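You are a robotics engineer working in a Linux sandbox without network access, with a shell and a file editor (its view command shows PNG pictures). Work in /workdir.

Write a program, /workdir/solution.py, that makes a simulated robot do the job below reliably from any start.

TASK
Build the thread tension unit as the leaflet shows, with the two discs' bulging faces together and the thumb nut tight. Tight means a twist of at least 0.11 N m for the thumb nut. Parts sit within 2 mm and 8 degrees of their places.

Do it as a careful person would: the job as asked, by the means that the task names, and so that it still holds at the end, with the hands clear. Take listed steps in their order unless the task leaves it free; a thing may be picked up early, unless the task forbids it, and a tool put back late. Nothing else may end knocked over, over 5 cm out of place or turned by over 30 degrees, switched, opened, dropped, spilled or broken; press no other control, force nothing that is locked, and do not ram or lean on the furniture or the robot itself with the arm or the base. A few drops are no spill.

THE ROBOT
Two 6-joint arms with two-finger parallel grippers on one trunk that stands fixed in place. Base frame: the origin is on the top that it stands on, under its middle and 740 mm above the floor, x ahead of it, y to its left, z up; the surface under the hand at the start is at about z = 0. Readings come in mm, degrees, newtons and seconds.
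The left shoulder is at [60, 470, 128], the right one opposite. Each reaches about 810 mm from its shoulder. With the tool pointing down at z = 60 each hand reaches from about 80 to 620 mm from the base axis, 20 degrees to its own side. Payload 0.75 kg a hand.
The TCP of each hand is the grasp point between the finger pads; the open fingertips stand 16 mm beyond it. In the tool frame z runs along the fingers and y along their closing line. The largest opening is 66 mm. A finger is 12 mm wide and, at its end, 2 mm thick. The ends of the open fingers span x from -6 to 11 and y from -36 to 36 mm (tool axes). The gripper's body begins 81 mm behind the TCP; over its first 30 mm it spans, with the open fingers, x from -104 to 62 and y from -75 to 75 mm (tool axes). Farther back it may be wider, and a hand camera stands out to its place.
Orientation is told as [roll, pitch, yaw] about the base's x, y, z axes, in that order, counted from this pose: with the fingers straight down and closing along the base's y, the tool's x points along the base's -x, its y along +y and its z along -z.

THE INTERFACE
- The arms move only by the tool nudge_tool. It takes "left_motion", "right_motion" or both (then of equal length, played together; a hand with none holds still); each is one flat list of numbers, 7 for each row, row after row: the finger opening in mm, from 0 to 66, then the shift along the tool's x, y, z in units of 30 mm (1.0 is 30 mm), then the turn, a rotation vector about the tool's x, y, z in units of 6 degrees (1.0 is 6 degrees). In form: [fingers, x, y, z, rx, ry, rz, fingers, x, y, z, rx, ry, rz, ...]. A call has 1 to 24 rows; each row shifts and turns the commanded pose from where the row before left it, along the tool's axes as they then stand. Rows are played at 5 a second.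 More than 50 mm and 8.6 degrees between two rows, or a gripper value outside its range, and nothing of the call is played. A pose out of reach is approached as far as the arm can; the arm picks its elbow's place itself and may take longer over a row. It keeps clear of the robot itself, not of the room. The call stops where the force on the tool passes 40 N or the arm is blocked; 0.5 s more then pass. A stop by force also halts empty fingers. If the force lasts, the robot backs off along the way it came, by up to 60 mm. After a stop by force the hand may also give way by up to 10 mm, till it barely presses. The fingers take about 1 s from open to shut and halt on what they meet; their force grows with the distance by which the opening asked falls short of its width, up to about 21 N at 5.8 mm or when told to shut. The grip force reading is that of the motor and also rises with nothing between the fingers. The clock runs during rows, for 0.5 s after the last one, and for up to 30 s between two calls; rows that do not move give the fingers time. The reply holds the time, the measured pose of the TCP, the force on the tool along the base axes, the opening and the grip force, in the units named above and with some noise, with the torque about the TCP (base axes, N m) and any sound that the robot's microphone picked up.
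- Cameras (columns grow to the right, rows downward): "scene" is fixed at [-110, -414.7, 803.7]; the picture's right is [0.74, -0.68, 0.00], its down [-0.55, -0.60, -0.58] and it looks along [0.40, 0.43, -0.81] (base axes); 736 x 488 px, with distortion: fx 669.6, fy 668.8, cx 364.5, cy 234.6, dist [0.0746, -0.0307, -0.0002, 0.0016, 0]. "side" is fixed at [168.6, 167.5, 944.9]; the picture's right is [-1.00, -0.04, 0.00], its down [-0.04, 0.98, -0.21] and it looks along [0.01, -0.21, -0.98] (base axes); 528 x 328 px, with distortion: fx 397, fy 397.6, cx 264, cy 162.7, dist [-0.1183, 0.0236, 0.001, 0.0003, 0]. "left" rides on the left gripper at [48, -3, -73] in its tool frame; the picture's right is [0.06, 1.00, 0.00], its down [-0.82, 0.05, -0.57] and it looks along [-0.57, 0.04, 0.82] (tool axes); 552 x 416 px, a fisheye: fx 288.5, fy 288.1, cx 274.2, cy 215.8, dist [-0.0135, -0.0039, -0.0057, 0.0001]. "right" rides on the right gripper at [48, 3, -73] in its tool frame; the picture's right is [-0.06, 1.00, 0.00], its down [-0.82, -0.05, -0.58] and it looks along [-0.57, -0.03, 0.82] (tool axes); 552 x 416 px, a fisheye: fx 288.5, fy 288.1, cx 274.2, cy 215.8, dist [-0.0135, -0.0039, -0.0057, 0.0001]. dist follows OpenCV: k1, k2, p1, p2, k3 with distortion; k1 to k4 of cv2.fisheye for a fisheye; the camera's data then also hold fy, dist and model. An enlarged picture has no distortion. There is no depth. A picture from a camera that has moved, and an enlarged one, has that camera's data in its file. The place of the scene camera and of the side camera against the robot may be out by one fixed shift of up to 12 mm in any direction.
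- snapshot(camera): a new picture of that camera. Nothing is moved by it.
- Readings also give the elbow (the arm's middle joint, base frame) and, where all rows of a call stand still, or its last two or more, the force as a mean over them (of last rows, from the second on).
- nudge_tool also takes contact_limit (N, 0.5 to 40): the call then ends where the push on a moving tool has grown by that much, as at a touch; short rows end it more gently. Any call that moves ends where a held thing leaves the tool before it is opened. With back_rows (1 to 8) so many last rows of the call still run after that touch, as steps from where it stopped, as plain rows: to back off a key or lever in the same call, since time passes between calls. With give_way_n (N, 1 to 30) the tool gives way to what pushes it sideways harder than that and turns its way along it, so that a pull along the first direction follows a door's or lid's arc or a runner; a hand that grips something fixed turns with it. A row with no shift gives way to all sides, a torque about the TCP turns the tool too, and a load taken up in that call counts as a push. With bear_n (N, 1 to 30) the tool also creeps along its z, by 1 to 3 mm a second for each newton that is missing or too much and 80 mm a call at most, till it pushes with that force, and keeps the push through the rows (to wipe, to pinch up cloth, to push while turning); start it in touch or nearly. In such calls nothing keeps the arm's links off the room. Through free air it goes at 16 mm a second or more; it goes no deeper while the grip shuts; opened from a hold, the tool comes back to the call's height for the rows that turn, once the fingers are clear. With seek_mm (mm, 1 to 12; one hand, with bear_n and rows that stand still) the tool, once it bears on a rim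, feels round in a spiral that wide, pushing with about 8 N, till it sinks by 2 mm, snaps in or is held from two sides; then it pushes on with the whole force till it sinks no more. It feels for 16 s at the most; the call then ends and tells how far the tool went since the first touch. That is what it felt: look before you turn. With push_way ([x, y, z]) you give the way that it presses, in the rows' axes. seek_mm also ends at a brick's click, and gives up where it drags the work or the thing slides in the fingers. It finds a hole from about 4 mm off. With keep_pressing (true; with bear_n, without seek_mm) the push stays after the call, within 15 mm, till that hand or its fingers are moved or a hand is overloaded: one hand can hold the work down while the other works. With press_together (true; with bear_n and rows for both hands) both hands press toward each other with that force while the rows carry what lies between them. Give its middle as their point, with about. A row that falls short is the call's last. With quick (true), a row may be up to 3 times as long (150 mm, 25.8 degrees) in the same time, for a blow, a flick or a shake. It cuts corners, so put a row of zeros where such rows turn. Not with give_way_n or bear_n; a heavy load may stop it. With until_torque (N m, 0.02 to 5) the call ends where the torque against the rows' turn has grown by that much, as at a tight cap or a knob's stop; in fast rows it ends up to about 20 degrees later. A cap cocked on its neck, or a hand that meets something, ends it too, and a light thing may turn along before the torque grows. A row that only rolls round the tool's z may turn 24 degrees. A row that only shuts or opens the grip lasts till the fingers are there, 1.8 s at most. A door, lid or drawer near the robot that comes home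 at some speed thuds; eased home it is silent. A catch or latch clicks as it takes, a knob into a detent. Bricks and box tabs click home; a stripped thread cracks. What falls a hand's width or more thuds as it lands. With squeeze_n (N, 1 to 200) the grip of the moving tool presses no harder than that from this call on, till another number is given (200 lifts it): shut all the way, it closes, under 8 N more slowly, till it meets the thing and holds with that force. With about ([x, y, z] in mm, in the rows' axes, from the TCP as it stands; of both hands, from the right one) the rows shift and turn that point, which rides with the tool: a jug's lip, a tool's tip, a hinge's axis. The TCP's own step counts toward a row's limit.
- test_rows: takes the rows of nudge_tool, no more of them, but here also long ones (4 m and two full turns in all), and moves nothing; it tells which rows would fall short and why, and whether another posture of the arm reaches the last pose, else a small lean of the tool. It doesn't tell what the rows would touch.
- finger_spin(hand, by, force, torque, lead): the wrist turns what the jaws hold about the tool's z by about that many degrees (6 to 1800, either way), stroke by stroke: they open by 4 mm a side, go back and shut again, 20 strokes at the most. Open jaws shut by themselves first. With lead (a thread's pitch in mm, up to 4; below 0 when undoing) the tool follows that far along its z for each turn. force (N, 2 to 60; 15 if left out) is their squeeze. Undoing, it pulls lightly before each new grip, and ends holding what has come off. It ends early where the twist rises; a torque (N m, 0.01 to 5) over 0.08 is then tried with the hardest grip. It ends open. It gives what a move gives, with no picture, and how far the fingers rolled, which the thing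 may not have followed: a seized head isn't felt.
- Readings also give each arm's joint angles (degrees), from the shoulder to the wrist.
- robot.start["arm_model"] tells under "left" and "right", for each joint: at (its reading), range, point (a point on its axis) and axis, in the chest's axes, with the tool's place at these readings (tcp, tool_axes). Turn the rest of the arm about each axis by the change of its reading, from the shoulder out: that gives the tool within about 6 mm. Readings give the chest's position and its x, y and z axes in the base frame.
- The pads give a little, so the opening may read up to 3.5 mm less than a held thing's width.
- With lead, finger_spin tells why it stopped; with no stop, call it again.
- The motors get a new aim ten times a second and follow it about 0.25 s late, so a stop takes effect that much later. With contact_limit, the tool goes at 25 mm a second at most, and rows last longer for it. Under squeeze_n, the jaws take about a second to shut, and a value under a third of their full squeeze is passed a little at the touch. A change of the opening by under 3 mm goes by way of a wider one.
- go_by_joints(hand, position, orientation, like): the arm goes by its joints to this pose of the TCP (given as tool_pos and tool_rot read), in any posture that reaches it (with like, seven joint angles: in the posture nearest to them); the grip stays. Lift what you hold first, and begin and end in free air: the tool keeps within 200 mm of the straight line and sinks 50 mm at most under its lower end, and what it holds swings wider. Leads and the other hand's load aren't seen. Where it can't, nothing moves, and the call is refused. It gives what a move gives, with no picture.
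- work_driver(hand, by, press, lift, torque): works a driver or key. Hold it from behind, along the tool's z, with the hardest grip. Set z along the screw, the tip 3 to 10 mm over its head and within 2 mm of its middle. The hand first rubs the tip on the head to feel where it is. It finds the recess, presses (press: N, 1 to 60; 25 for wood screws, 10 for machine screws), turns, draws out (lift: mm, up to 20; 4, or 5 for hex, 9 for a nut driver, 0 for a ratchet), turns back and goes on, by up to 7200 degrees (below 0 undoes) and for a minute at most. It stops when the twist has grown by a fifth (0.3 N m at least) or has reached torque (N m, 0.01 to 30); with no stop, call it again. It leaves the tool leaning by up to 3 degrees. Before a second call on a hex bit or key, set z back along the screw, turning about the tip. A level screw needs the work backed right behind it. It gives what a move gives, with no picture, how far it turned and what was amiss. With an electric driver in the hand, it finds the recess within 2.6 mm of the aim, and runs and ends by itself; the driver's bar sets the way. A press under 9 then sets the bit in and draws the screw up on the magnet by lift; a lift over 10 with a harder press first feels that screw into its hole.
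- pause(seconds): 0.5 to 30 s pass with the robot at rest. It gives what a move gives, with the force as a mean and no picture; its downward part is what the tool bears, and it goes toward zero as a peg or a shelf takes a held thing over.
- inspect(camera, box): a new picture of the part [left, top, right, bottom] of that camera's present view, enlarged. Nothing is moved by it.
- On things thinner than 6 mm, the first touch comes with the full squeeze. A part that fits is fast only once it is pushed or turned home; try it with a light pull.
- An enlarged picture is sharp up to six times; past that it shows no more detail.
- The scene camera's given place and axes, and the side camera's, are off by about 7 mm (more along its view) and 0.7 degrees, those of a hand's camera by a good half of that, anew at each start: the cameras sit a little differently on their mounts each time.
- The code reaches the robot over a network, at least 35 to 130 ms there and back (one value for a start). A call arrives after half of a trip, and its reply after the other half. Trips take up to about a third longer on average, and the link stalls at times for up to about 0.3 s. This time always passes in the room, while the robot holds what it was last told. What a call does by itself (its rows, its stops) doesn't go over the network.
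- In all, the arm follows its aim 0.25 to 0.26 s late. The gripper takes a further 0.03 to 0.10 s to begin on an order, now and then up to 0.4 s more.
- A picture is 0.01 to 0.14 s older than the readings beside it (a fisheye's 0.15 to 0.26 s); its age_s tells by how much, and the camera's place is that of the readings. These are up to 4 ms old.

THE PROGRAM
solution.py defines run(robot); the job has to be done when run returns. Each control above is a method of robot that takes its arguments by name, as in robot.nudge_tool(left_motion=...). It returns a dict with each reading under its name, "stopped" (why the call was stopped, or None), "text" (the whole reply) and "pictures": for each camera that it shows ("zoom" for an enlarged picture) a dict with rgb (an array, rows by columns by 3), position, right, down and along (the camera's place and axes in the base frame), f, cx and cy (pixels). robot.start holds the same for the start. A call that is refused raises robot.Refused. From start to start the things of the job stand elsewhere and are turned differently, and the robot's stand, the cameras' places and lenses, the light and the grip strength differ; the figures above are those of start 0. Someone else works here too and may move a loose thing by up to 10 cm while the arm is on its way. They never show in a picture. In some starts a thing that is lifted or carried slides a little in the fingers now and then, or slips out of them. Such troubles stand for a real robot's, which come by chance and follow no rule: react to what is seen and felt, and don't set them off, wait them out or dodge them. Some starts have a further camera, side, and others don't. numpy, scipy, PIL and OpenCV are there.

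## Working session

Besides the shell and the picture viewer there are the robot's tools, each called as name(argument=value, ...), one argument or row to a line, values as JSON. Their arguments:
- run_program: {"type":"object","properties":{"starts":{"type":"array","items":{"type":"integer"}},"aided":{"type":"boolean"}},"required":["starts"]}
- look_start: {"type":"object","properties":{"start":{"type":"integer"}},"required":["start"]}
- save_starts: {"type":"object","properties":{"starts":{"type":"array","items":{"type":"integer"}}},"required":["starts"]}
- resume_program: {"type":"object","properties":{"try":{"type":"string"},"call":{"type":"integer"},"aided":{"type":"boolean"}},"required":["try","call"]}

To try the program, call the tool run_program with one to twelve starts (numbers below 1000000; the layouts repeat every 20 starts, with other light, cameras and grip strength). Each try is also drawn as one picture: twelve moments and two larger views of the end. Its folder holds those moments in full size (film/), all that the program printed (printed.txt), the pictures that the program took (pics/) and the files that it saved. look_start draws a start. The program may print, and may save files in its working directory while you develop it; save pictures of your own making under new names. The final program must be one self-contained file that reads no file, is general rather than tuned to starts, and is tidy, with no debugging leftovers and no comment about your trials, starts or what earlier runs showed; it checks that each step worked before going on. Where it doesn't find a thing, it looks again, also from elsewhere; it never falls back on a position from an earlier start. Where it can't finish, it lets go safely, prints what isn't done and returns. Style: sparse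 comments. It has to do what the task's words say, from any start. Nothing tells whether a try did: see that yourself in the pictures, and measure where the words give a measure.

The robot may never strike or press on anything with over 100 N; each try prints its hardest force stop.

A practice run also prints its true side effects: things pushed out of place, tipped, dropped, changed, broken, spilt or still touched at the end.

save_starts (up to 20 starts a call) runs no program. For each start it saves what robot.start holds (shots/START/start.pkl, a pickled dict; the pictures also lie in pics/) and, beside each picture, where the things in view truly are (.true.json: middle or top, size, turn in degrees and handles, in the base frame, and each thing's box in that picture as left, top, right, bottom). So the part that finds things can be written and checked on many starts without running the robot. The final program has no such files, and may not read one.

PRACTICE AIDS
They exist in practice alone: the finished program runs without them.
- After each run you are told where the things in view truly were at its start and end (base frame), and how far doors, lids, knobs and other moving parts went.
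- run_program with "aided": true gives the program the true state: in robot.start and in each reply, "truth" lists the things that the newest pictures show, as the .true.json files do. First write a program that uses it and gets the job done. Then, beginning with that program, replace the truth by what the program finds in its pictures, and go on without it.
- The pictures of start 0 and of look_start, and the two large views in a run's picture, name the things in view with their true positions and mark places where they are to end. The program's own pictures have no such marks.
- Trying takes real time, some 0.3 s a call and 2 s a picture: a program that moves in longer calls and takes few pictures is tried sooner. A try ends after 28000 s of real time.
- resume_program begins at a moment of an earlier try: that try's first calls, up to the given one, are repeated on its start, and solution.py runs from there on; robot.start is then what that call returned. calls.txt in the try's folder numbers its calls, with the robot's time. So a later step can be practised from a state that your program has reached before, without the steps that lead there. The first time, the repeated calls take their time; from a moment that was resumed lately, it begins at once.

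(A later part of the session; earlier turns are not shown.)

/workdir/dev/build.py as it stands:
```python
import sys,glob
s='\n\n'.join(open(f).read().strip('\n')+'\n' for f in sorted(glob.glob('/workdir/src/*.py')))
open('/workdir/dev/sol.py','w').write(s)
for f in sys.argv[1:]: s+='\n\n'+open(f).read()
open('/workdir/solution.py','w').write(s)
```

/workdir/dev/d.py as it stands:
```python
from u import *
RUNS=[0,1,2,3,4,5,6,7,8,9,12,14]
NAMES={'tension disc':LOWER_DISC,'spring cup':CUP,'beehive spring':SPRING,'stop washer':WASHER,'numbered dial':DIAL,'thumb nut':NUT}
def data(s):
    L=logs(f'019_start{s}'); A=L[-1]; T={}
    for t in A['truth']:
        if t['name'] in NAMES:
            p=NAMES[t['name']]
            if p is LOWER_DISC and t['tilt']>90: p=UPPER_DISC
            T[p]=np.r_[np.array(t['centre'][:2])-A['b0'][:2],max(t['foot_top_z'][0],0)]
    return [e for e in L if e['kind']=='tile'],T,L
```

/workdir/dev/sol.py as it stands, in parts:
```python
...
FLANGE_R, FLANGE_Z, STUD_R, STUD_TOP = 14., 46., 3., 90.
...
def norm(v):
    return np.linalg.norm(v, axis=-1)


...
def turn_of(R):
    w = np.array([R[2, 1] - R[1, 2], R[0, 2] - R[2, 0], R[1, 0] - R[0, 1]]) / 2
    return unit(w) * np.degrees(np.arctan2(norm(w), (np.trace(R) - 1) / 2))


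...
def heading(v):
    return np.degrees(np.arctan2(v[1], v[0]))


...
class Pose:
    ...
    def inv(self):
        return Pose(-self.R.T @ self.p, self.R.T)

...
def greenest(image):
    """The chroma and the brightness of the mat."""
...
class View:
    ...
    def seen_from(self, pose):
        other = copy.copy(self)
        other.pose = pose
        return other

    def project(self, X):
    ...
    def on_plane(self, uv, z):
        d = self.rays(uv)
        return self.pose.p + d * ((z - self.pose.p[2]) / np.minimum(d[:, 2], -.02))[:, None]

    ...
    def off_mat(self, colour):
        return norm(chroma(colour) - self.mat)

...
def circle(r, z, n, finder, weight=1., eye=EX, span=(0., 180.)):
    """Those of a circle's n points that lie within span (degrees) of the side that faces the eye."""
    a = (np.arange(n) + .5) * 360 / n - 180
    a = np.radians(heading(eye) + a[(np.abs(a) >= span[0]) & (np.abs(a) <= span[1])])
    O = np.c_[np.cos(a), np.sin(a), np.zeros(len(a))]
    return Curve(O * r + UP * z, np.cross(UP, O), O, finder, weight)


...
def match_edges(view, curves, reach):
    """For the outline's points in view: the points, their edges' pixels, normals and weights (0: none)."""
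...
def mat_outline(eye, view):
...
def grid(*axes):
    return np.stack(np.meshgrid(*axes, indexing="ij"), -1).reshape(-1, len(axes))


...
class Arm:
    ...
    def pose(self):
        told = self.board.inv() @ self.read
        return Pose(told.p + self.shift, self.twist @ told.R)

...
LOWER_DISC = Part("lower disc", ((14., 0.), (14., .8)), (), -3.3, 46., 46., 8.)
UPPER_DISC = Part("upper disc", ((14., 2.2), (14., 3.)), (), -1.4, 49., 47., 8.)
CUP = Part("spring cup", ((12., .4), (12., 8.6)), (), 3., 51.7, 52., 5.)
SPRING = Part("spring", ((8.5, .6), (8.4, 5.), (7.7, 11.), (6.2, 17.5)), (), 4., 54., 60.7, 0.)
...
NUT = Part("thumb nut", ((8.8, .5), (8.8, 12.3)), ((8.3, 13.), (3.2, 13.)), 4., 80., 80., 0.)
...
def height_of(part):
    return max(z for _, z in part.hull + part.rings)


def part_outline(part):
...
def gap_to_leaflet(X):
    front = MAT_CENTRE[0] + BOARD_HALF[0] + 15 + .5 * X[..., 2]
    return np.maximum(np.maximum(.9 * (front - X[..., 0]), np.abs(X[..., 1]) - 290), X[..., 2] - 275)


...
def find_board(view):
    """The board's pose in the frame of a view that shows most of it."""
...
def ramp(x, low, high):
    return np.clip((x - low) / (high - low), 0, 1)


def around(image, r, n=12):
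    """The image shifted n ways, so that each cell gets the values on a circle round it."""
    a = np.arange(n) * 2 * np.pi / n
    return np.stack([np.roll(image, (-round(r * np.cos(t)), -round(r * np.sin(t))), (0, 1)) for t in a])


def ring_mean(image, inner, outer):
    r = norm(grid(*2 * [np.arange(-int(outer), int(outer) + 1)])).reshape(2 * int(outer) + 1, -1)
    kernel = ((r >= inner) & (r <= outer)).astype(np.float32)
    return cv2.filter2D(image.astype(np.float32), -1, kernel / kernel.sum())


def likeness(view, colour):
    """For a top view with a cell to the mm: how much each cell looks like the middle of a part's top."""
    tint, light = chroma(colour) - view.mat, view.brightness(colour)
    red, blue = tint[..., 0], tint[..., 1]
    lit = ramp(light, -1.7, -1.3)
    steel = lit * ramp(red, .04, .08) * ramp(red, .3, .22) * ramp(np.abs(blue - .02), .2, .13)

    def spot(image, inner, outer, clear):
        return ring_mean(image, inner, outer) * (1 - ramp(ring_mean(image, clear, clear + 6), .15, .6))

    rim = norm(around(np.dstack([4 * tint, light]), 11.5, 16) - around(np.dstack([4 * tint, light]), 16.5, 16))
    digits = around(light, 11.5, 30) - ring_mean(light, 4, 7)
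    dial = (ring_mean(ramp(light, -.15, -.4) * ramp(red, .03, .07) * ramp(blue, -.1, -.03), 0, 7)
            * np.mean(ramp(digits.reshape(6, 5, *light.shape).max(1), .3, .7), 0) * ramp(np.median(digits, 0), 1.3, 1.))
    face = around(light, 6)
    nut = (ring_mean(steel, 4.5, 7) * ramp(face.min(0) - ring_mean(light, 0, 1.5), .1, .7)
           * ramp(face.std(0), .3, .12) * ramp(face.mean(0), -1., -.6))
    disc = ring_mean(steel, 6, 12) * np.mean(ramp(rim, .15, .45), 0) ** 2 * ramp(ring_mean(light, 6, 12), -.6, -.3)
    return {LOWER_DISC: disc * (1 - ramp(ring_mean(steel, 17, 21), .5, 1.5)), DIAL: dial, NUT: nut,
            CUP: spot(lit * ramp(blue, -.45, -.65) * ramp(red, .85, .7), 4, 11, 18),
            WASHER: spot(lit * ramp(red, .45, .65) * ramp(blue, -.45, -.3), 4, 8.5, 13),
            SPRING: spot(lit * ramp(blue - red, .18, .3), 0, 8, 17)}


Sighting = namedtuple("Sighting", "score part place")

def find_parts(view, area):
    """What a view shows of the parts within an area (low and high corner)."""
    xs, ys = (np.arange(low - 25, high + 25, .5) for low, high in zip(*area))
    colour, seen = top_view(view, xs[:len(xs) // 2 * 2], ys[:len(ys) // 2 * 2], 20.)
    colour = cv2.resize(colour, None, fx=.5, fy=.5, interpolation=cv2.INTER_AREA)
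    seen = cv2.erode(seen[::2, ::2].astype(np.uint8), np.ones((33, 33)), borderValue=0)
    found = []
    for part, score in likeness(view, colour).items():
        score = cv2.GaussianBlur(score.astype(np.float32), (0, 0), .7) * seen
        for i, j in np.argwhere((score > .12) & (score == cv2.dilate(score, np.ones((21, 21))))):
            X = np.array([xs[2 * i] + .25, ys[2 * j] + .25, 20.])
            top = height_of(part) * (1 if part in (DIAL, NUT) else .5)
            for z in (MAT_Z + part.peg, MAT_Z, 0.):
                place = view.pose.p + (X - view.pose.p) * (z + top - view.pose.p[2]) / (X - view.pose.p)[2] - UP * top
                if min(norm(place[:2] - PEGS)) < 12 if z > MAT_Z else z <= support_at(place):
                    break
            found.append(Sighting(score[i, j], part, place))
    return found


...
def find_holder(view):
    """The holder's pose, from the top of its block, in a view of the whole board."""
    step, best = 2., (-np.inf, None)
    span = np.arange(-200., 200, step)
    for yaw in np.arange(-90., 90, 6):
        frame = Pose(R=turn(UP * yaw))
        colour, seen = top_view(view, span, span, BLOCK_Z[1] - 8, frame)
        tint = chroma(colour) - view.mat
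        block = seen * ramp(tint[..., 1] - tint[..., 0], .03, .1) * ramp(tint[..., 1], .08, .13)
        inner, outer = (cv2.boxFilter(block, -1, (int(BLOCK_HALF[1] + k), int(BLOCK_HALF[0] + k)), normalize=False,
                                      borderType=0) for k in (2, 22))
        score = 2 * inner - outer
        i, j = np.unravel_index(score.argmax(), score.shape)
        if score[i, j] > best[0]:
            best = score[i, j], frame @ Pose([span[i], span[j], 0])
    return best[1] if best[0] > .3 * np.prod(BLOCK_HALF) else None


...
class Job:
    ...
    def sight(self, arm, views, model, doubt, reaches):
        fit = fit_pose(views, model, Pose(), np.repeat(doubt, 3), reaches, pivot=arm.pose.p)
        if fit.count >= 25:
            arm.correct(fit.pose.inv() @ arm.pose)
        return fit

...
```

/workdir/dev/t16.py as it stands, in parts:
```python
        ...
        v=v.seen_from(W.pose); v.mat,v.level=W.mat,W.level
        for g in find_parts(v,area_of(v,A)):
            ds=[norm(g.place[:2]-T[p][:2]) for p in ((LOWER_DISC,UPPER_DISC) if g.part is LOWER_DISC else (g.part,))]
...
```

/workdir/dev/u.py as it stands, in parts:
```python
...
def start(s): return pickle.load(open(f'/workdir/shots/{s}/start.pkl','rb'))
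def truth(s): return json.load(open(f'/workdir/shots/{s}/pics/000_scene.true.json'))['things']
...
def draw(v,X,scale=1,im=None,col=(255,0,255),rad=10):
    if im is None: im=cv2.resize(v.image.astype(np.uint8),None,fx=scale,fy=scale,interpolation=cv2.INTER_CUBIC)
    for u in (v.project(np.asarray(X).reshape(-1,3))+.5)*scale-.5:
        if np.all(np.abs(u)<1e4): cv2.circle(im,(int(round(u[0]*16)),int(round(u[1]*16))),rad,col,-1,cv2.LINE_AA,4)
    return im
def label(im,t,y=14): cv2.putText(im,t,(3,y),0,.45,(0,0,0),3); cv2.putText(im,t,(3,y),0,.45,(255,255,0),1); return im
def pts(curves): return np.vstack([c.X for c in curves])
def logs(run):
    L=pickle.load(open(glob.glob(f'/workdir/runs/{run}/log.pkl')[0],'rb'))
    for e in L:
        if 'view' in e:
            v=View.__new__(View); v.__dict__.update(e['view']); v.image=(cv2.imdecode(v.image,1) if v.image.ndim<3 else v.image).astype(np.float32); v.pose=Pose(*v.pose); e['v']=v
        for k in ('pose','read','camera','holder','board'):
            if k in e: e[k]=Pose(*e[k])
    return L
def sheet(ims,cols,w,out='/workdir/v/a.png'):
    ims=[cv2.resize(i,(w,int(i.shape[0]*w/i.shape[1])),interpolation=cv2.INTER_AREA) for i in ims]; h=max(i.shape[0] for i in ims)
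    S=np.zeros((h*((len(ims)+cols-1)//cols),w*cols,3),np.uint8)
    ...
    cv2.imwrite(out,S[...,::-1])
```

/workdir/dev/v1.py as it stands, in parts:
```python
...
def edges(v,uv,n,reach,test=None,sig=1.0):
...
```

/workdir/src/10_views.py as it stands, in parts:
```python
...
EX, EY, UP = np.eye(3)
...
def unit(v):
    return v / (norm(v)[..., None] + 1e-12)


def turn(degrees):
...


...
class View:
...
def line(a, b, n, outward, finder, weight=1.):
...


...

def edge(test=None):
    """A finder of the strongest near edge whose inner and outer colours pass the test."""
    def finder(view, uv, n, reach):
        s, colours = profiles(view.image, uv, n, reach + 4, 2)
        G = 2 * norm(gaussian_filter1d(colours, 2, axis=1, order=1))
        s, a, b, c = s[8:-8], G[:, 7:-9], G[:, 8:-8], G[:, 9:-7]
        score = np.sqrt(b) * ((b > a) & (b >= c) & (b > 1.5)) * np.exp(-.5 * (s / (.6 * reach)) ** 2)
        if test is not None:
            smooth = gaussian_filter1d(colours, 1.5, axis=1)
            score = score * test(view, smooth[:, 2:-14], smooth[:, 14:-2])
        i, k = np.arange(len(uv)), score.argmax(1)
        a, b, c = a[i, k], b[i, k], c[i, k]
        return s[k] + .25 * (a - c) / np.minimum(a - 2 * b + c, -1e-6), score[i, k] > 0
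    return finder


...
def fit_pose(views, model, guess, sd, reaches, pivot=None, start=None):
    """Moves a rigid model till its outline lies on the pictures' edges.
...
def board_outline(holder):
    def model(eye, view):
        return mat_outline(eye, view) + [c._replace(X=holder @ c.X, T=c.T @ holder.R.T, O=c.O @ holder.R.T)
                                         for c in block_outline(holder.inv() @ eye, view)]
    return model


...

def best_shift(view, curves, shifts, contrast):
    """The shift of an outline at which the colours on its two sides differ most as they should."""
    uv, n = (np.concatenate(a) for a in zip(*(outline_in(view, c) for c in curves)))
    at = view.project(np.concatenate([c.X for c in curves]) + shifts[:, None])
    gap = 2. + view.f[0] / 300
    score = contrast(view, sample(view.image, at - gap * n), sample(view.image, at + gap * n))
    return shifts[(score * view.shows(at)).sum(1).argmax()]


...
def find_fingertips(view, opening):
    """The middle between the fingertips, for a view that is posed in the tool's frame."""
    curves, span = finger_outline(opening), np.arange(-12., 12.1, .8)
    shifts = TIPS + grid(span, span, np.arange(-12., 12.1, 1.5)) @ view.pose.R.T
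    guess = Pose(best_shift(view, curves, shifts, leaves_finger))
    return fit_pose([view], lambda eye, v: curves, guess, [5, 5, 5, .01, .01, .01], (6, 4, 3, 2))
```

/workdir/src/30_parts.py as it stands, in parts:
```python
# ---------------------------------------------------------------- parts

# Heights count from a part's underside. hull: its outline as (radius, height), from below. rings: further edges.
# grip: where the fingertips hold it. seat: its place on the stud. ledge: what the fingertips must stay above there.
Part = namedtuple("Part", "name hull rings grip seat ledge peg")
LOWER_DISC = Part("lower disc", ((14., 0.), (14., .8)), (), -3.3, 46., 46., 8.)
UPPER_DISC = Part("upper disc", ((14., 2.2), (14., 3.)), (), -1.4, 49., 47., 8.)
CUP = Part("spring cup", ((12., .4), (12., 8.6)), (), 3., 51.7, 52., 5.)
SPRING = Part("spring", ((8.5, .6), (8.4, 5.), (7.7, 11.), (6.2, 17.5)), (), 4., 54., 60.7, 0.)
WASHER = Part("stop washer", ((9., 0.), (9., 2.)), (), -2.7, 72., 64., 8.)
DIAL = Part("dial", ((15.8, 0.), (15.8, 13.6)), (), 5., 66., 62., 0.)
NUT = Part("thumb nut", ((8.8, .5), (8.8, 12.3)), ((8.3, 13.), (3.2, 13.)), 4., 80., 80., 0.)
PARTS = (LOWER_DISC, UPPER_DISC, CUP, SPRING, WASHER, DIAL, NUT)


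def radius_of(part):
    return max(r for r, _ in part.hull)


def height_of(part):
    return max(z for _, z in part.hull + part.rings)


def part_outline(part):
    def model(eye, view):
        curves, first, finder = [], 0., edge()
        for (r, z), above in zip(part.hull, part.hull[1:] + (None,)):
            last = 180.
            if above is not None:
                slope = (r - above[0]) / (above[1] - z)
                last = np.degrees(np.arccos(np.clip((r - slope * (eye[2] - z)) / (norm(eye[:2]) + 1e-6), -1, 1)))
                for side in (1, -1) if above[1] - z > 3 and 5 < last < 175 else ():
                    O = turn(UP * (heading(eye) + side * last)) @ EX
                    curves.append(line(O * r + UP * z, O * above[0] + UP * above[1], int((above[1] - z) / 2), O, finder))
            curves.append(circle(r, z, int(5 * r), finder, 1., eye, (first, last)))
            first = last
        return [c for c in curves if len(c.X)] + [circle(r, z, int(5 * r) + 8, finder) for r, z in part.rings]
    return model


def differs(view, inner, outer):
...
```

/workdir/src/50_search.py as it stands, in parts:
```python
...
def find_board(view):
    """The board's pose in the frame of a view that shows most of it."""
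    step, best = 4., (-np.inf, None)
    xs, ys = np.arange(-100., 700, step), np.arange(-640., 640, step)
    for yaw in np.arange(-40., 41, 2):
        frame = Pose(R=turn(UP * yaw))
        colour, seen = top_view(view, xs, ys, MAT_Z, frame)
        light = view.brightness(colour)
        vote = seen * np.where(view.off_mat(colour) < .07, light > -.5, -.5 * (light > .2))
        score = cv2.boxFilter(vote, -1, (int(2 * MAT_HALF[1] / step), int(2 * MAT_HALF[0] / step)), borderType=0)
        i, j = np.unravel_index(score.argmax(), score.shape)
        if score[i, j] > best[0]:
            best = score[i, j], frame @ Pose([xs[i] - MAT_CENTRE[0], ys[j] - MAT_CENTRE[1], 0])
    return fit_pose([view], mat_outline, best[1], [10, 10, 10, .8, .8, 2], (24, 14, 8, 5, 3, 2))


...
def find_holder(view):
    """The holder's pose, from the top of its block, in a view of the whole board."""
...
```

```bash
cd /workdir && python3 - <<'E'
s=open('src/50_search.py').read()
a=s.index("    digits = around"); b=s.index("    return {LOWER_DISC")
s=s[:a]+'''    black = ring_mean(light, 4, 7)
    digits = around(light, 11.5, 30) - black
    dial = (ring_mean(ramp(light, .05, -.25) * ramp(red, .03, .07) * ramp(blue, -.1, -.03), 4, 7)
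            * ramp(digits.reshape(6, 5, *light.shape).max(1), .2, .6).prod(0) * ramp(np.sort(digits, 0)[7], .7, .4)
            * ramp(np.abs(around(light, 6) - black).mean(0), .3, .15))
    face = around(light, 6)
    nut = (ring_mean(steel, 4.5, 7) * ramp(face.min(0) - ring_mean(light, 0, 1.5), .1, .7)
           * ramp(face.std(0), .3, .12) * ramp(face.mean(0), -.9, -.55) * ramp(cv2.dilate(dial, np.ones((9, 9))), .6, .2))
    disc = (ring_mean(steel, 6, 12) * np.mean(ramp(rim, .15, .45), 0) ** 2 * ramp(ring_mean(light, 6, 12), -.5, -.2)
            * ramp(cv2.dilate(dial, np.ones((15, 15))), .6, .2))
'''+s[b:]
s=s.replace("def find_parts(view, area):","def find_parts(view, area, holder):")
s=s.replace('''            found.append(Sighting(score[i, j], part, place))
''','''            stud = view.project(holder @ grid([0.], [0.], np.arange(FLANGE_Z, STUD_TOP, 4)))
            if norm(view.on_plane(stud, 20.) - X).min() > 17 and gap_to_leaflet(place) > 0:
                found.append(Sighting(score[i, j], part, place))
''')
s=s.replace("BLOCK_Z[1] - 8","BLOCK_Z[1] - 6")
open('src/50_search.py','w').write(s)
E
python3 dev/build.py; cd dev; sed -i 's/area_of(v,A))/area_of(v,A),Pose())/' t16.py; cat > t15.py <<'E'
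from d import *
E,T,L=data(9); v=L[0]['v']; v.mat,v.level=greenest(v.image); r=v.seen_from(Pose(*pickle.load(open(f'../runs/019_start9/log.pkl','rb'))[0]['read']))
import sol
f0=sol.fit_pose
def fp(views,model,guess,*a,**k):
    print('guess',guess.p,heading(guess.R[:,0])); sol.G=guess; return f0(views,model,guess,*a,**k)
sol.fit_pose=fp
f=find_board(r); print(f.pose.p,turn_of(f.pose.R),f.sd,v.mat,v.level)
im=draw(r,sol.G@pts(mat_outline(None,v)),scale=1); im2=((r.off_mat(r.image)<.07)*255).astype(np.uint8)
X,U,N,w=match_edges(r.seen_from(sol.G.inv()@r.pose),mat_outline(None,r),24)
for u in U[w>0]: cv2.circle(im,(int(u[0]),int(u[1])),1,(0,255,255),-1)
sheet([im,np.dstack([im2]*3)],2,736)
E
python3 t15.py; (python3 t16.py > ../v/t16.txt 2>&1 &)
```

```text
guess [239.  96.   0.] 0.0
[229.2   83.76   6.54] [-0.28 -0.95 -0.56] [2.49 6.43 3.57 0.36 0.44 0.23] [-0.11 -0.09] 159.8673
```

View /workdir/v/a.png

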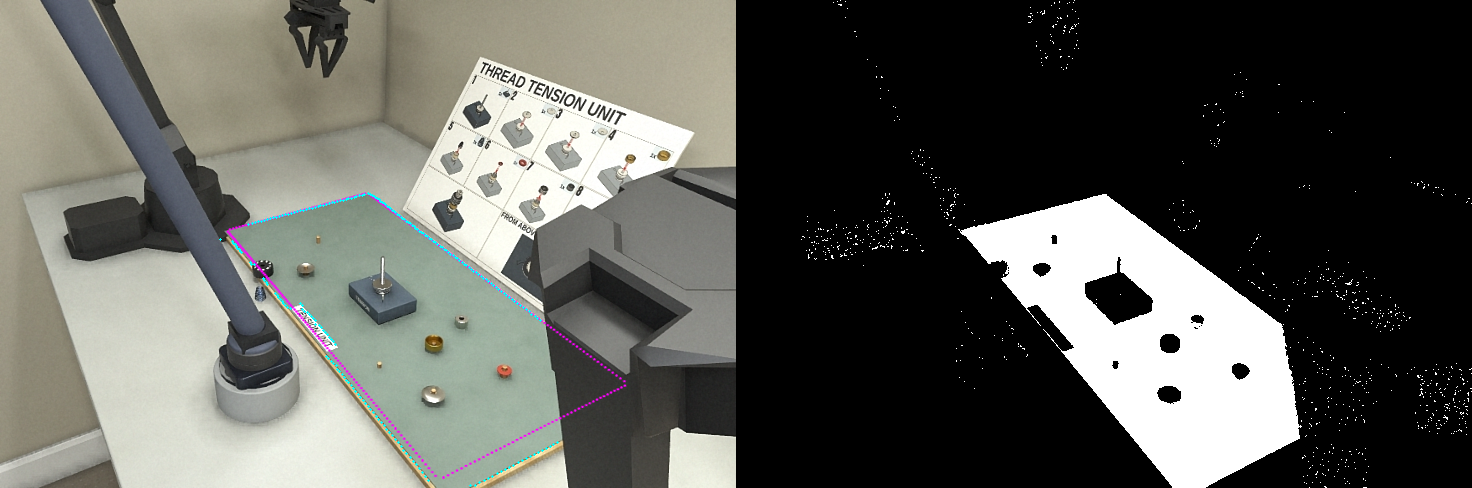

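```bash
cd /workdir && sed -i 's/\[10, 10, 10, .8, .8, 2\], (24, 14, 8, 5, 3, 2))/[30, 30, 30, 2, 2, 3], (24, 20, 14, 10, 6, 4, 2))/' src/50_search.py && sleep 170; cat v/t16.txt | tail -24; python3 dev/build.py; cd dev; cat > t15.py <<'E'
from d import *
for s in range(20):
    v=View(start(s)['pictures']['scene']); f=find_board(v); w=v.seen_from(f.pose.inv()@v.pose); h=find_holder(w); T=truth(s)
    b=np.array([t for t in T if 'job board' in t['name']][0]['centre'])*(1,1,0)-(25,0,0)
    print(s,'%.2f'%f.share,(f.pose.p-b).round(),h and h.p[:2].round(),end=' | ')
E,T,L=data(9); v=L[0]['v']; v.mat,v.level=greenest(v.image); r=v.seen_from(Pose(*pickle.load(open(f'../runs/019_start9/log.pkl','rb'))[0]['read'])); f=find_board(r); print(f.share,f.pose.p)
E
python3 t15.py
```

```text
scene lower disc   true 0.86 0.88 0.87 0.93 0.97 0.83 0.94 0.97 0.88 0.00 0.93 0.98 err 5.2
   false [(9, 0.94, [-42, -202]), (9, 0.94, [-42, -202]), (0, 0.6, [-113, 41]), (0, 0.6, [-113, 41]), (4, 0.6, [-114, 41])]
scene spring cup   true 0.96 0.95 0.95 0.96 0.98 0.96 0.97 0.78 0.96 0.00 0.97 0.97 err 3.6
   false [(9, 0.95, [10, -129]), (9, 0.94, [10, -129]), (12, 0.45, [12, -126]), (9, 0.37, [0, -127]), (7, 0.29, [-8, -122])]
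scene spring       true 0.84 0.88 0.81 0.75 0.90 0.78 0.88 0.61 0.86 0.60 0.78 0.93 err 6.7
   false [(5, 0.8, [90, -19]), (12, 0.34, [-282, 357]), (12, 0.33, [-284, 368]), (2, 0.32, [-88, 386]), (2, 0.31, [-90, 367])]
scene stop washer  true 0.93 0.91 0.89 0.89 0.90 0.86 0.92 0.87 0.89 0.00 0.92 0.89 err 2.3
   false [(9, 0.85, [59, -214]), (9, 0.85, [59, -214]), (9, 0.85, [59, -214]), (0, 0.33, [43, -212]), (0, 0.29, [43, -213])]
scene dial         true 0.99 0.98 0.99 0.99 0.97 0.99 0.98 0.87 0.99 0.97 0.99 0.96 err 2.3
   false [(8, 0.91, [172, -317]), (5, 0.46, [-229, -19]), (5, 0.45, [-229, -19]), (4, 0.45, [-281, -68]), (4, 0.44, [-282, -68])]
scene thumb nut    true 0.98 1.00 0.99 1.00 0.99 0.97 0.99 0.99 0.92 0.00 0.99 1.00 err 2.2
   false [(9, 0.99, [68, -112]), (9, 0.99, [68, -112]), (9, 0.99, [68, -113]), (9, 0.99, [68, -112]), (7, 0.97, [-105, 220])]
left lower disc   true 0.95 1.00 0.87 0.99 0.98 0.91 1.00 0.97 0.88 0.96 0.99 0.97 err 4.0
   false [(6, 0.66, [-114, 42]), (6, 0.65, [-113, 42]), (6, 0.64, [-114, 42]), (12, 0.58, [-114, -43]), (9, 0.57, [-114, -42])]
left spring cup   true 0.96 0.97 0.94 0.94 0.96 0.94 0.94 0.94 0.96 0.93 0.95 0.96 err 3.2
   false [(4, 0.44, [13, -124]), (9, 0.18, [-6, -120]), (9, 0.16, [-6, -120])]
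left spring       true 0.85 0.93 0.94 0.72 0.97 0.93 0.88 0.50 0.89 0.79 0.88 0.97 err 6.9
   false [(8, 0.43, [128, -8]), (8, 0.38, [125, -9]), (0, 0.32, [-254, -105]), (8, 0.32, [126, 11]), (8, 0.31, [1, -34])]
left stop washer  true 0.95 0.94 0.95 0.95 0.95 0.95 0.94 0.95 0.95 0.95 0.95 0.95 err 3.9
   false [(12, 0.38, [44, -196]), (7, 0.35, [42, -199]), (3, 0.34, [43, -197]), (4, 0.22, [45, -191]), (3, 0.2, [43, -196])]
left dial         true 0.96 0.99 0.99 0.98 0.99 0.96 0.94 0.99 0.99 0.97 0.82 0.93 err 2.8
   false [(4, 0.78, [103, 279]), (8, 0.72, [130, 245]), (8, 0.72, [130, 245]), (4, 0.71, [103, 279]), (3, 0.66, [-111, -372])]
left thumb nut    true 1.00 0.99 1.00 1.00 1.00 1.00 1.00 0.99 0.99 1.00 1.00 0.99 err 1.9
   false [(9, 1.0, [-116, 158]), (9, 1.0, [-116, 158]), (9, 1.0, [-115, 158]), (2, 0.88, [-59, 126]), (2, 0.85, [-59, 126])]
0 0.94 [-4.  2. 12.] [2. 0.] | 1 0.89 [-1.  4. 13.] [2. 0.] | 2 0.76 [ 3. -0. 17.] [2. 2.] | 3 0.84 [ 0. -4. 12.] [4. 2.] | 4 0.72 [ 0. 16. -2.] [0. 0.] | 5 0.92 [-1.  7. -1.] [0. 0.] | 6 0.93 [-11.   4.  11.] [2. 0.] | 7 0.92 [-6. -5.  6.] [2. 0.] | 8 0.87 [-3. 12. 12.] [-4. -4.] | 9 0.77 [  1. -11.  19.] [  1. -10.] | 10 0.88 [11. -9.  2.] [2. 2.] | 11 0.86 [ 3. -1.  4.] [2. 2.] | 12 0.89 [ -3. -11.  -2.] [ 0. -2.] | 13 0.90 [ 3.  8. 15.] [2. 0.] | 14 0.64 [-1.  0. 26.] [0. 0.] | 15 0.89 [-1.  5. 12.] [ 2. -4.] | 16 0.77 [ 9. -2. -1.] [ 0. -2.] | 17 0.72 [-3.  3. 18.] [ 2. -4.] | 18 0.73 [-4.  3. -5.] [  1. -10.] | 19 0.93 [-4.  5. 11.] [ 2. -2.] | 0.6735395189003437 [221.36  59.81  17.6 ]
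```

```bash
cd /workdir; cat > dev/t15.py <<'E'
from d import *
ims=[]
for run in ('018_start3','018_start5'):
  L=logs(run)
  for step in ('pick','align'):
    for p in (LOWER_DISC,UPPER_DISC,CUP,SPRING,NUT):
        e=[e for e in L if e['kind']=='near' and e['step']==step and e['part']==p.name][-1]
        f=e['fits'][0]; v=e['v']; P=Pose(*f['pose']); c=P.p+UP*height_of(p)/2
        u=v.project(c); r=19*v.f[0]/((c-v.pose.p)@v.pose.R[:,2]); S=3
        im=draw(v,P@pts(part_outline(p)(P.inv()@v.pose.p,v)),scale=S,rad=20)
        ims.append(label(cv2.resize(cv2.getRectSubPix(im,(int(2*r*S),int(2*r*S)),tuple((u+.5)*S)),(380,380),interpolation=cv2.INTER_AREA),'%.2f z%.1f'%(f['share'],P.p[2])))
sheet(ims,5,380)
E
cd dev; python3 t15.py
```

```text
(no output)
```

View /workdir/v/a.png

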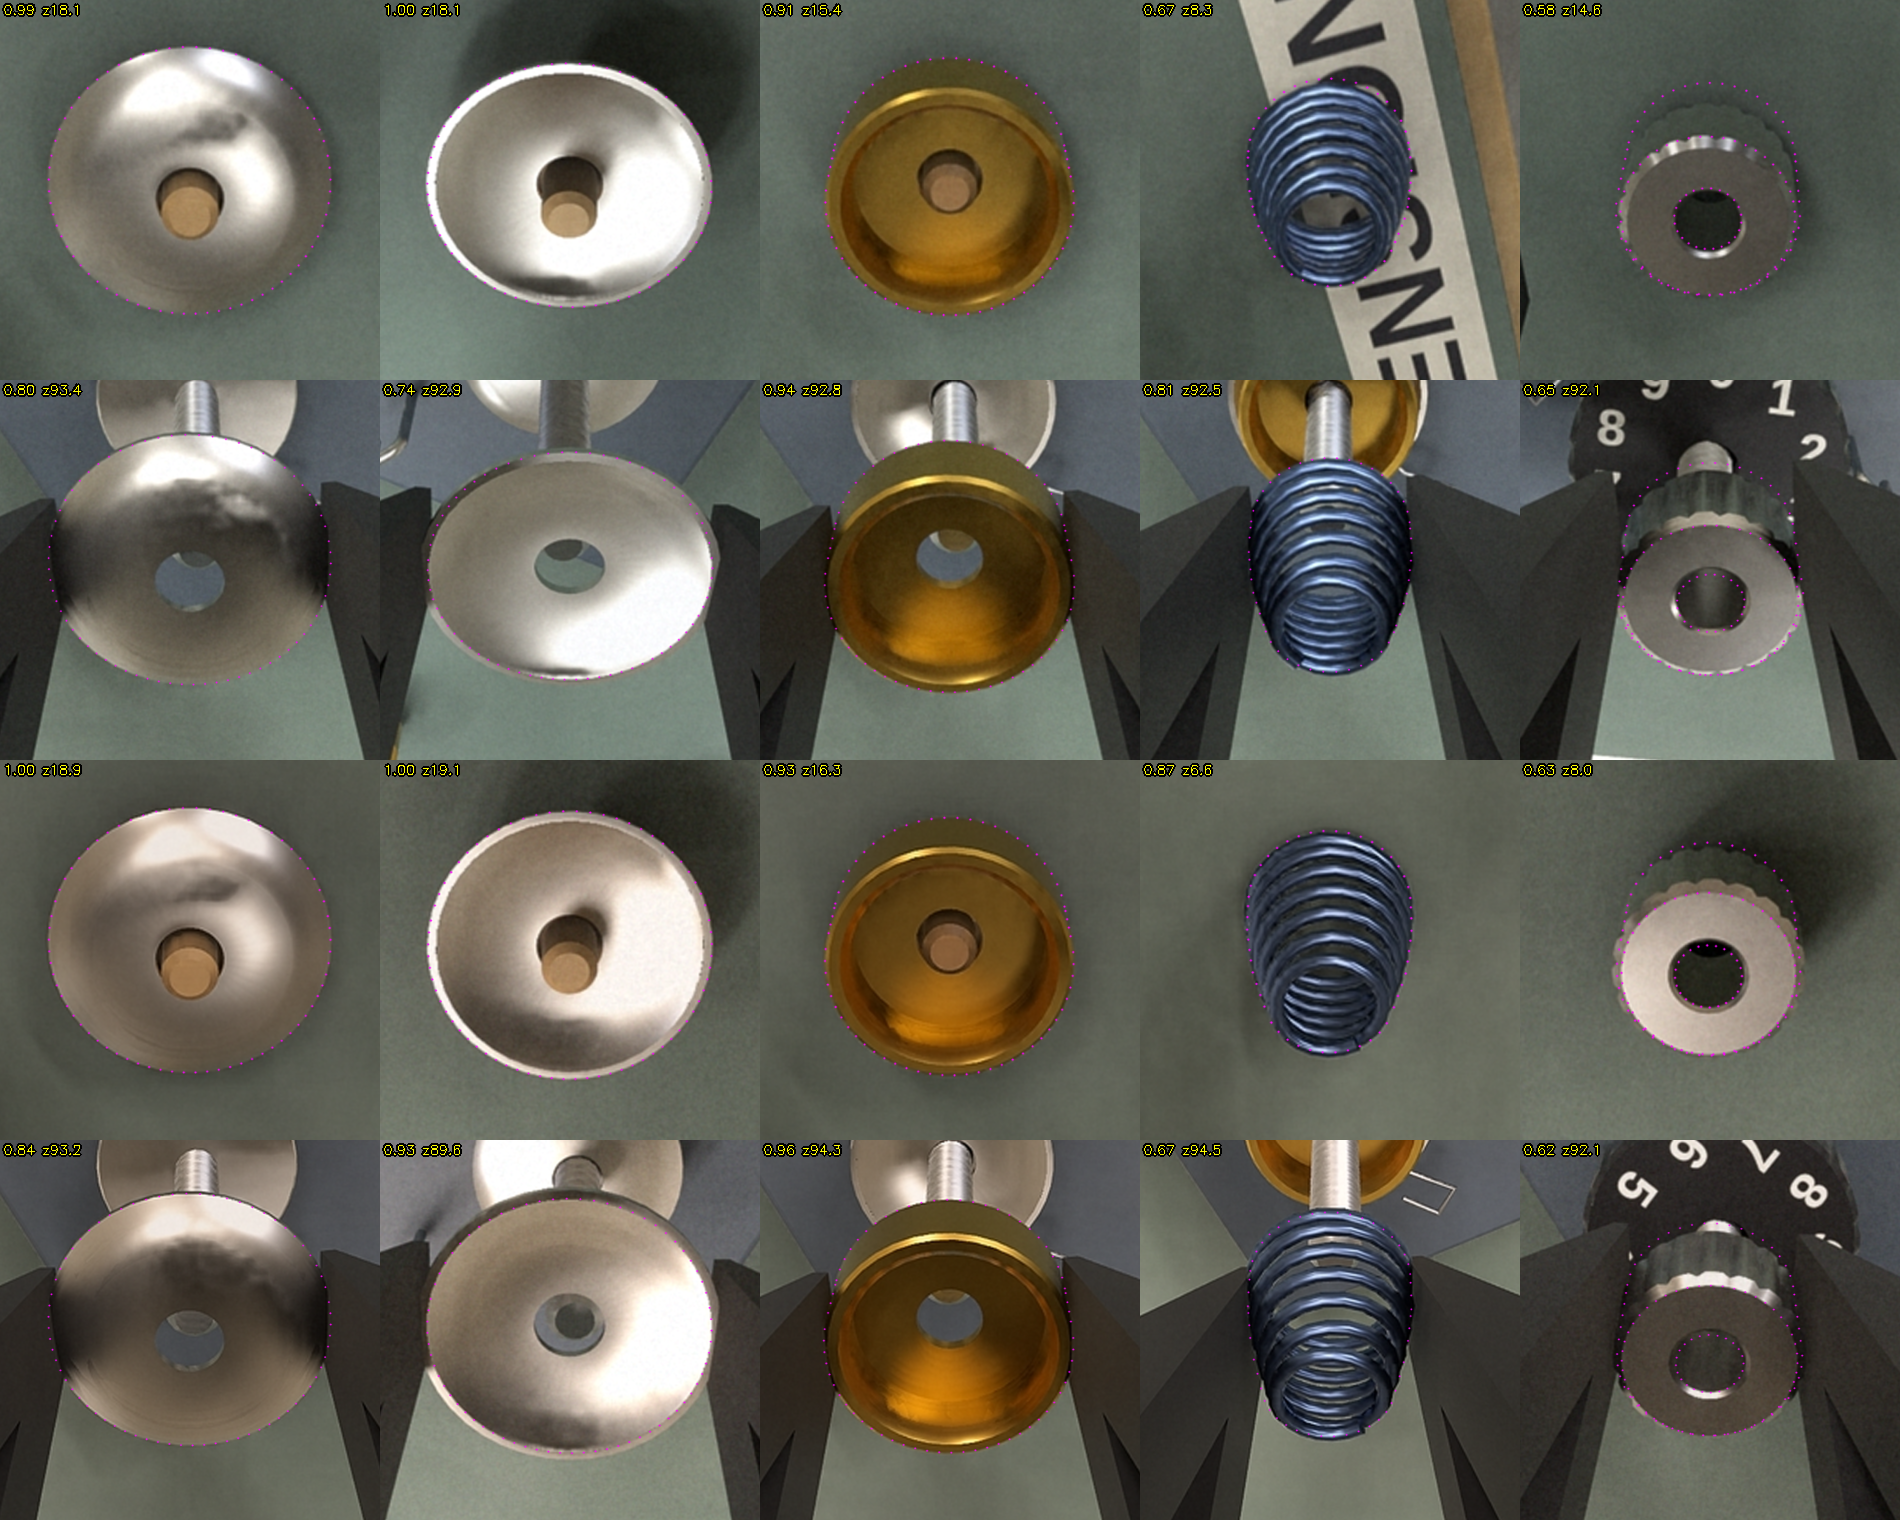

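```bash
cd /workdir && python3 - <<'E'
s=open('src/10_views.py').read()
s=s.replace('''def edge(test=None):
    """A finder of the strongest near edge whose inner and outer colours pass the test."""''','''def edge(test=None, first=False):
    """A finder of the strongest near edge, or the first from inside, whose two sides pass the test."""''')
s=s.replace('''        if test is not None:
            smooth''','''        if first:
            clear = (score > 0) & (b > .22 * b.max(1, keepdims=True) + 1)
            score = score * (clear & (clear.cumsum(1) == 1))
        if test is not None:
            smooth''')
open('src/10_views.py','w').write(s)
open('src/30_parts.py','w').write('''# ---------------------------------------------------------------- parts

# Heights count from a part's underside. hull: its outline as (radius, height), from below. rings: further edges.
# face: the edges of a plain top face (a negative radius for its hole). grip: where the fingertips hold it.
# seat: its height on the stud. ledge: what the fingertips must stay above there. peg: its height on a peg.
Part = namedtuple("Part", "name hull rings face grip seat ledge peg")
LOWER_DISC = Part("lower disc", ((14., 0.), (14., .8)), ((3.4, 3.),), (), -3.3, 46., 46., 8.)
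UPPER_DISC = Part("upper disc", ((14., 2.2), (14., 3.)), ((13.2, 3.), (3.4, .8)), (), -1.4, 49., 47., 8.)
CUP = Part("spring cup", ((12., .4), (12., 8.6)), ((10.6, 9.), (3.4, 2.)), (), 3., 51.7, 52., 5.)
SPRING = Part("spring", ((8.3, .6), (8.2, 5.), (7.5, 11.), (6.05, 17.5)), (), (), 4., 54., 60.7, 0.)
WASHER = Part("stop washer", ((9., 0.), (9., 2.)), ((3.4, 2.),), (), -2.7, 72., 64., 8.)
DIAL = Part("dial", ((15.8, 0.), (15.8, 13.6)), (), (), 5., 66., 62., 0.)
NUT = Part("thumb nut", ((8.8, 3.5), (8.8, 12.3)), (), ((8.15, 13.), (-3.7, 13.)), 4., 80., 80., 0.)
PARTS = (LOWER_DISC, UPPER_DISC, CUP, SPRING, WASHER, DIAL, NUT)


def radius_of(part):
    return max(r for r, _ in part.hull)


def height_of(part):
    return max(z for _, z in part.hull + part.rings + part.face)


def part_outline(part):
    def model(eye, view):
        curves, first, finder, weight = [], 0., edge(), .3 if part.face else 1.
        for (r, z), above in zip(part.hull, part.hull[1:] + (None,)):
            last = 180.
            if above is not None:
                slope = (r - above[0]) / (above[1] - z)
                last = np.degrees(np.arccos(np.clip((r - slope * (eye[2] - z)) / (norm(eye[:2]) + 1e-6), -1, 1)))
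                for side in (1, -1) if above[1] - z > 3 and 5 < last < 175 else ():
                    O = turn(UP * (heading(eye) + side * last)) @ EX
                    ends = O * r + UP * z, O * above[0] + UP * above[1]
                    curves.append(line(*ends, int((above[1] - z) / 2), O, finder, weight))
            curves.append(circle(r, z, int(5 * r), finder, weight, eye, (first, last)))
            first = last
        curves += [circle(r, z, int(4 * r) + 12, finder) for r, z in part.rings]
        curves += [circle(r, z, int(5 * abs(r)) + 12, edge(first=True)) for r, z in part.face]
        return [c._replace(O=c.O * np.sign((c.O * c.X).sum(1))[:, None] * (-1 if inward else 1))
                for c, inward in zip(curves, [False] * (len(curves) - len(part.face)) + [r < 0 for r, _ in part.face])
                if len(c.X)]
    return model


def differs(view, inner, outer):
    d = norm(inner - outer)
    return d / (d + 20)


def fit_part(view, part, guess, search, depth_doubt=2., tilt_doubt=.6):
    """Fits a part's outline, seeking it up to search (mm) across the line of sight."""
    local = view.seen_from(guess.inv() @ view.pose)
    ray = unit(UP * height_of(part) / 2 - local.pose.p)
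    across = unit(np.cross(ray, local.pose.R[:, 1]))
    axes = np.array([across, np.cross(ray, across), ray])
    curves = part_outline(part)(local.pose.p, view)
    span = np.arange(-search, search + .01, .5)
    shift = best_shift(local, curves, grid(span, span, depth_doubt * np.array([-1.5, 0, 1.5])) @ axes, differs)
    fine = np.arange(-.5, .51, .25)
    shift = best_shift(local, curves, shift + grid(fine, fine, depth_doubt * np.linspace(-1, 1, 5)) @ axes, differs)
    return fit_pose([view], part_outline(part), guess @ Pose(shift), np.repeat([3, tilt_doubt], 3), (5, 4, 3, 3))


def along_sight(view, part, place, z):
    """The place at another height at which a part would look the same."""
    ray = place + UP * height_of(part) * .7 - view.pose.p
    return place + ray * (z - place[2]) / ray[2]


def weighed(view, part, fit, z, doubt):
    """A part's size in the picture tells its height only roughly; this weighs that against a known height."""
    trust = doubt ** 2 / (doubt ** 2 + (180 / radius_of(part) ** 2) ** 2)
    return Pose(along_sight(view, part, fit.pose.p, z + trust * (fit.pose.p[2] - z)), fit.pose.R)
''')
s=open('src/30_parts.py').read()
a=s.index("        curves += [circle(r, z, int(5 * abs(r))"); b=s.index("    return model")
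s=s[:a]+'''        curves += [circle(r, z, int(5 * abs(r)) + 12, edge(first=True)) for r, z in part.face]
        return [c for c in curves if len(c.X)]
'''+s[b:]
open('src/30_parts.py','w').write(s)
s=open('src/10_views.py').read()
s=s.replace("    gap = 2. + view.f[0] / 300\n","    gap = 2.\n").replace("def best_shift(view, curves, shifts, contrast):","def best_shift(view, curves, shifts, contrast, gap=2.):").replace("    gap = 2.\n","").replace("shifts, leaves_finger))","shifts, leaves_finger, 4.))")
open('src/10_views.py','w').write(s)
E
python3 dev/build.py; cat > dev/t17.py <<'E'
from d import *
import sys
runs=sys.argv[1:] or ('018_start1','018_start3','018_start5')
R={}
for run in runs:
  L=logs(run)
  for e in L:
    if e['kind']=='near' and 'fits' in e:
        f=e['fits'][0]; v=e['v']; p=[p for p in PARTS if p.name==f['name']][0]; G=Pose(*f['guess'])
        g=fit_part(v,p,G,min(f['search'],14)); o=''
        if 'disc' in p.name and e['step']=='pick':
            q=UPPER_DISC if p is LOWER_DISC else LOWER_DISC; o='/%.2f'%fit_part(v,q,G,14).share
        ref=G.p[2]
        if e['step'] in('screw_down','tighten'): ref=[t for t in e['truth'] if t['name']=='thumb nut'][0]['centre'][2]-6.5
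        R.setdefault((p.name,e['step']),[]).append('%.1f(%.2f%s)'%(g.pose.p[2]-ref,g.share,o))
for k,r in R.items(): print(k,' '.join(r[:16]))
E
cd dev; python3 t17.py
```

```text
('lower disc', 'pick') -3.0(0.87/0.46) -0.9(0.94/0.54) -0.1(0.95/0.42)
('lower disc', 'align') 0.8(0.82) -0.3(0.85) 0.7(0.89) -0.0(0.89) 0.7(0.88) -0.1(0.88)
('lower disc', 'is_seated') 0.8(0.77) 0.5(0.93) 0.7(0.92)
('upper disc', 'pick') 2.2(0.91/0.82) -0.9(0.86/0.76) 0.0(0.96/0.78)
('upper disc', 'align') 6.2(0.64) 5.5(0.86) 5.3(0.85) 5.4(0.85) 0.1(0.78) 2.5(0.79) 3.4(0.77) 3.6(0.77) 3.8(0.79) 0.4(0.87) 3.2(0.87)
('upper disc', 'is_seated') 0.2(0.83) 0.3(0.85) 0.5(0.92)
('spring cup', 'pick') 0.4(0.90) -0.7(0.90) 0.2(0.93)
('spring cup', 'align') 6.7(0.92) 2.5(0.92) 2.2(0.93) 0.3(0.95) 0.1(0.93) -0.3(0.96) 0.2(0.94)
('spring cup', 'is_seated') 0.8(0.88) 1.2(0.84) 0.8(0.88)
('spring', 'pick') -2.6(0.76) -1.7(0.75) -2.7(0.90)
('spring', 'align') -5.2(0.53) -1.0(0.55) -0.4(0.78) 2.0(0.88) 1.2(0.62) -2.2(0.57)
('spring', 'is_seated') -4.0(0.70) -2.1(0.57) 0.8(0.74)
('stop washer', 'pick') 0.2(0.69) -3.3(0.67) -4.6(0.67)
('stop washer', 'align') 0.7(0.61) 0.3(0.64) 0.1(0.67) 0.5(0.77) -0.1(0.74) 0.1(0.67) 0.7(0.80) -0.0(0.86)
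('stop washer', 'is_seated') 0.6(0.76) -0.1(0.61) -0.1(0.71)
('dial', 'pick') 1.2(0.76) -0.9(0.80) 0.5(0.77)
('dial', 'align') 0.3(0.70) 0.1(0.73) 0.1(0.69) 0.2(0.58) 0.1(0.70) -0.0(0.69) 3.6(0.59) 2.1(0.54) 2.1(0.57)
('dial', 'is_seated') 0.1(0.71) 0.2(0.76) 0.8(0.74)
('thumb nut', 'pick') 4.0(0.73) 0.4(0.70) -1.1(0.73) -0.7(0.66)
('thumb nut', 'align') 1.7(0.64) 1.9(0.66) -4.5(0.74) -0.7(0.67) -0.5(0.70) -0.5(0.69) 3.8(0.72) 1.7(0.75) 1.6(0.74)
('thumb nut', 'screw_down') -0.2(0.66) -0.1(0.71) 0.4(0.66) -0.4(0.63) 0.1(0.68) 0.4(0.70) -0.4(0.69) -0.2(0.68) -0.2(0.64) -0.8(0.66) 0.0(0.69) -0.0(0.67)
('thumb nut', 'tighten') 0.1(0.67) 0.1(0.71) -0.2(0.63) 0.3(0.65) 0.5(0.64) 0.1(0.63) -0.0(0.63) -0.2(0.63) 0.7(0.63) 0.4(0.61) 0.1(0.70) -0.2(0.72) -0.4(0.76) 0.1(0.72) 0.2(0.70) -0.3(0.68)
```

```bash
cd /workdir; cat > dev/t15.py <<'E'
from d import *
ims=[]
for p,step in ((WASHER,'pick'),(WASHER,'align'),(SPRING,'is_seated'),(DIAL,'pick')):
  for run in ('018_start1','018_start3','018_start5'):
        L=logs(run)
        e=[e for e in L if e['kind']=='near' and e['step']==step and e['part']==p.name][0]
        f=e['fits'][0]; v=e['v']; g=fit_part(v,p,Pose(*f['guess']),f['search']); P=g.pose; c=P.p+UP*height_of(p)/2
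        u=v.project(c); r=(radius_of(p)+6)*v.f[0]/((c-v.pose.p)@v.pose.R[:,2]); S=4
        im=draw(v,P@pts(part_outline(p)(P.inv()@v.pose.p,v)),scale=S,rad=22,col=(0,255,255))
        ims.append(label(cv2.resize(cv2.getRectSubPix(im,(int(2*r*S),int(2*r*S)),tuple((u+.5)*S)),(300,300),interpolation=cv2.INTER_AREA),'%.2f z%.1f'%(g.share,P.p[2])))
sheet(ims,6,300)
E
cd dev; python3 t15.py
```

```text
(no output)
```

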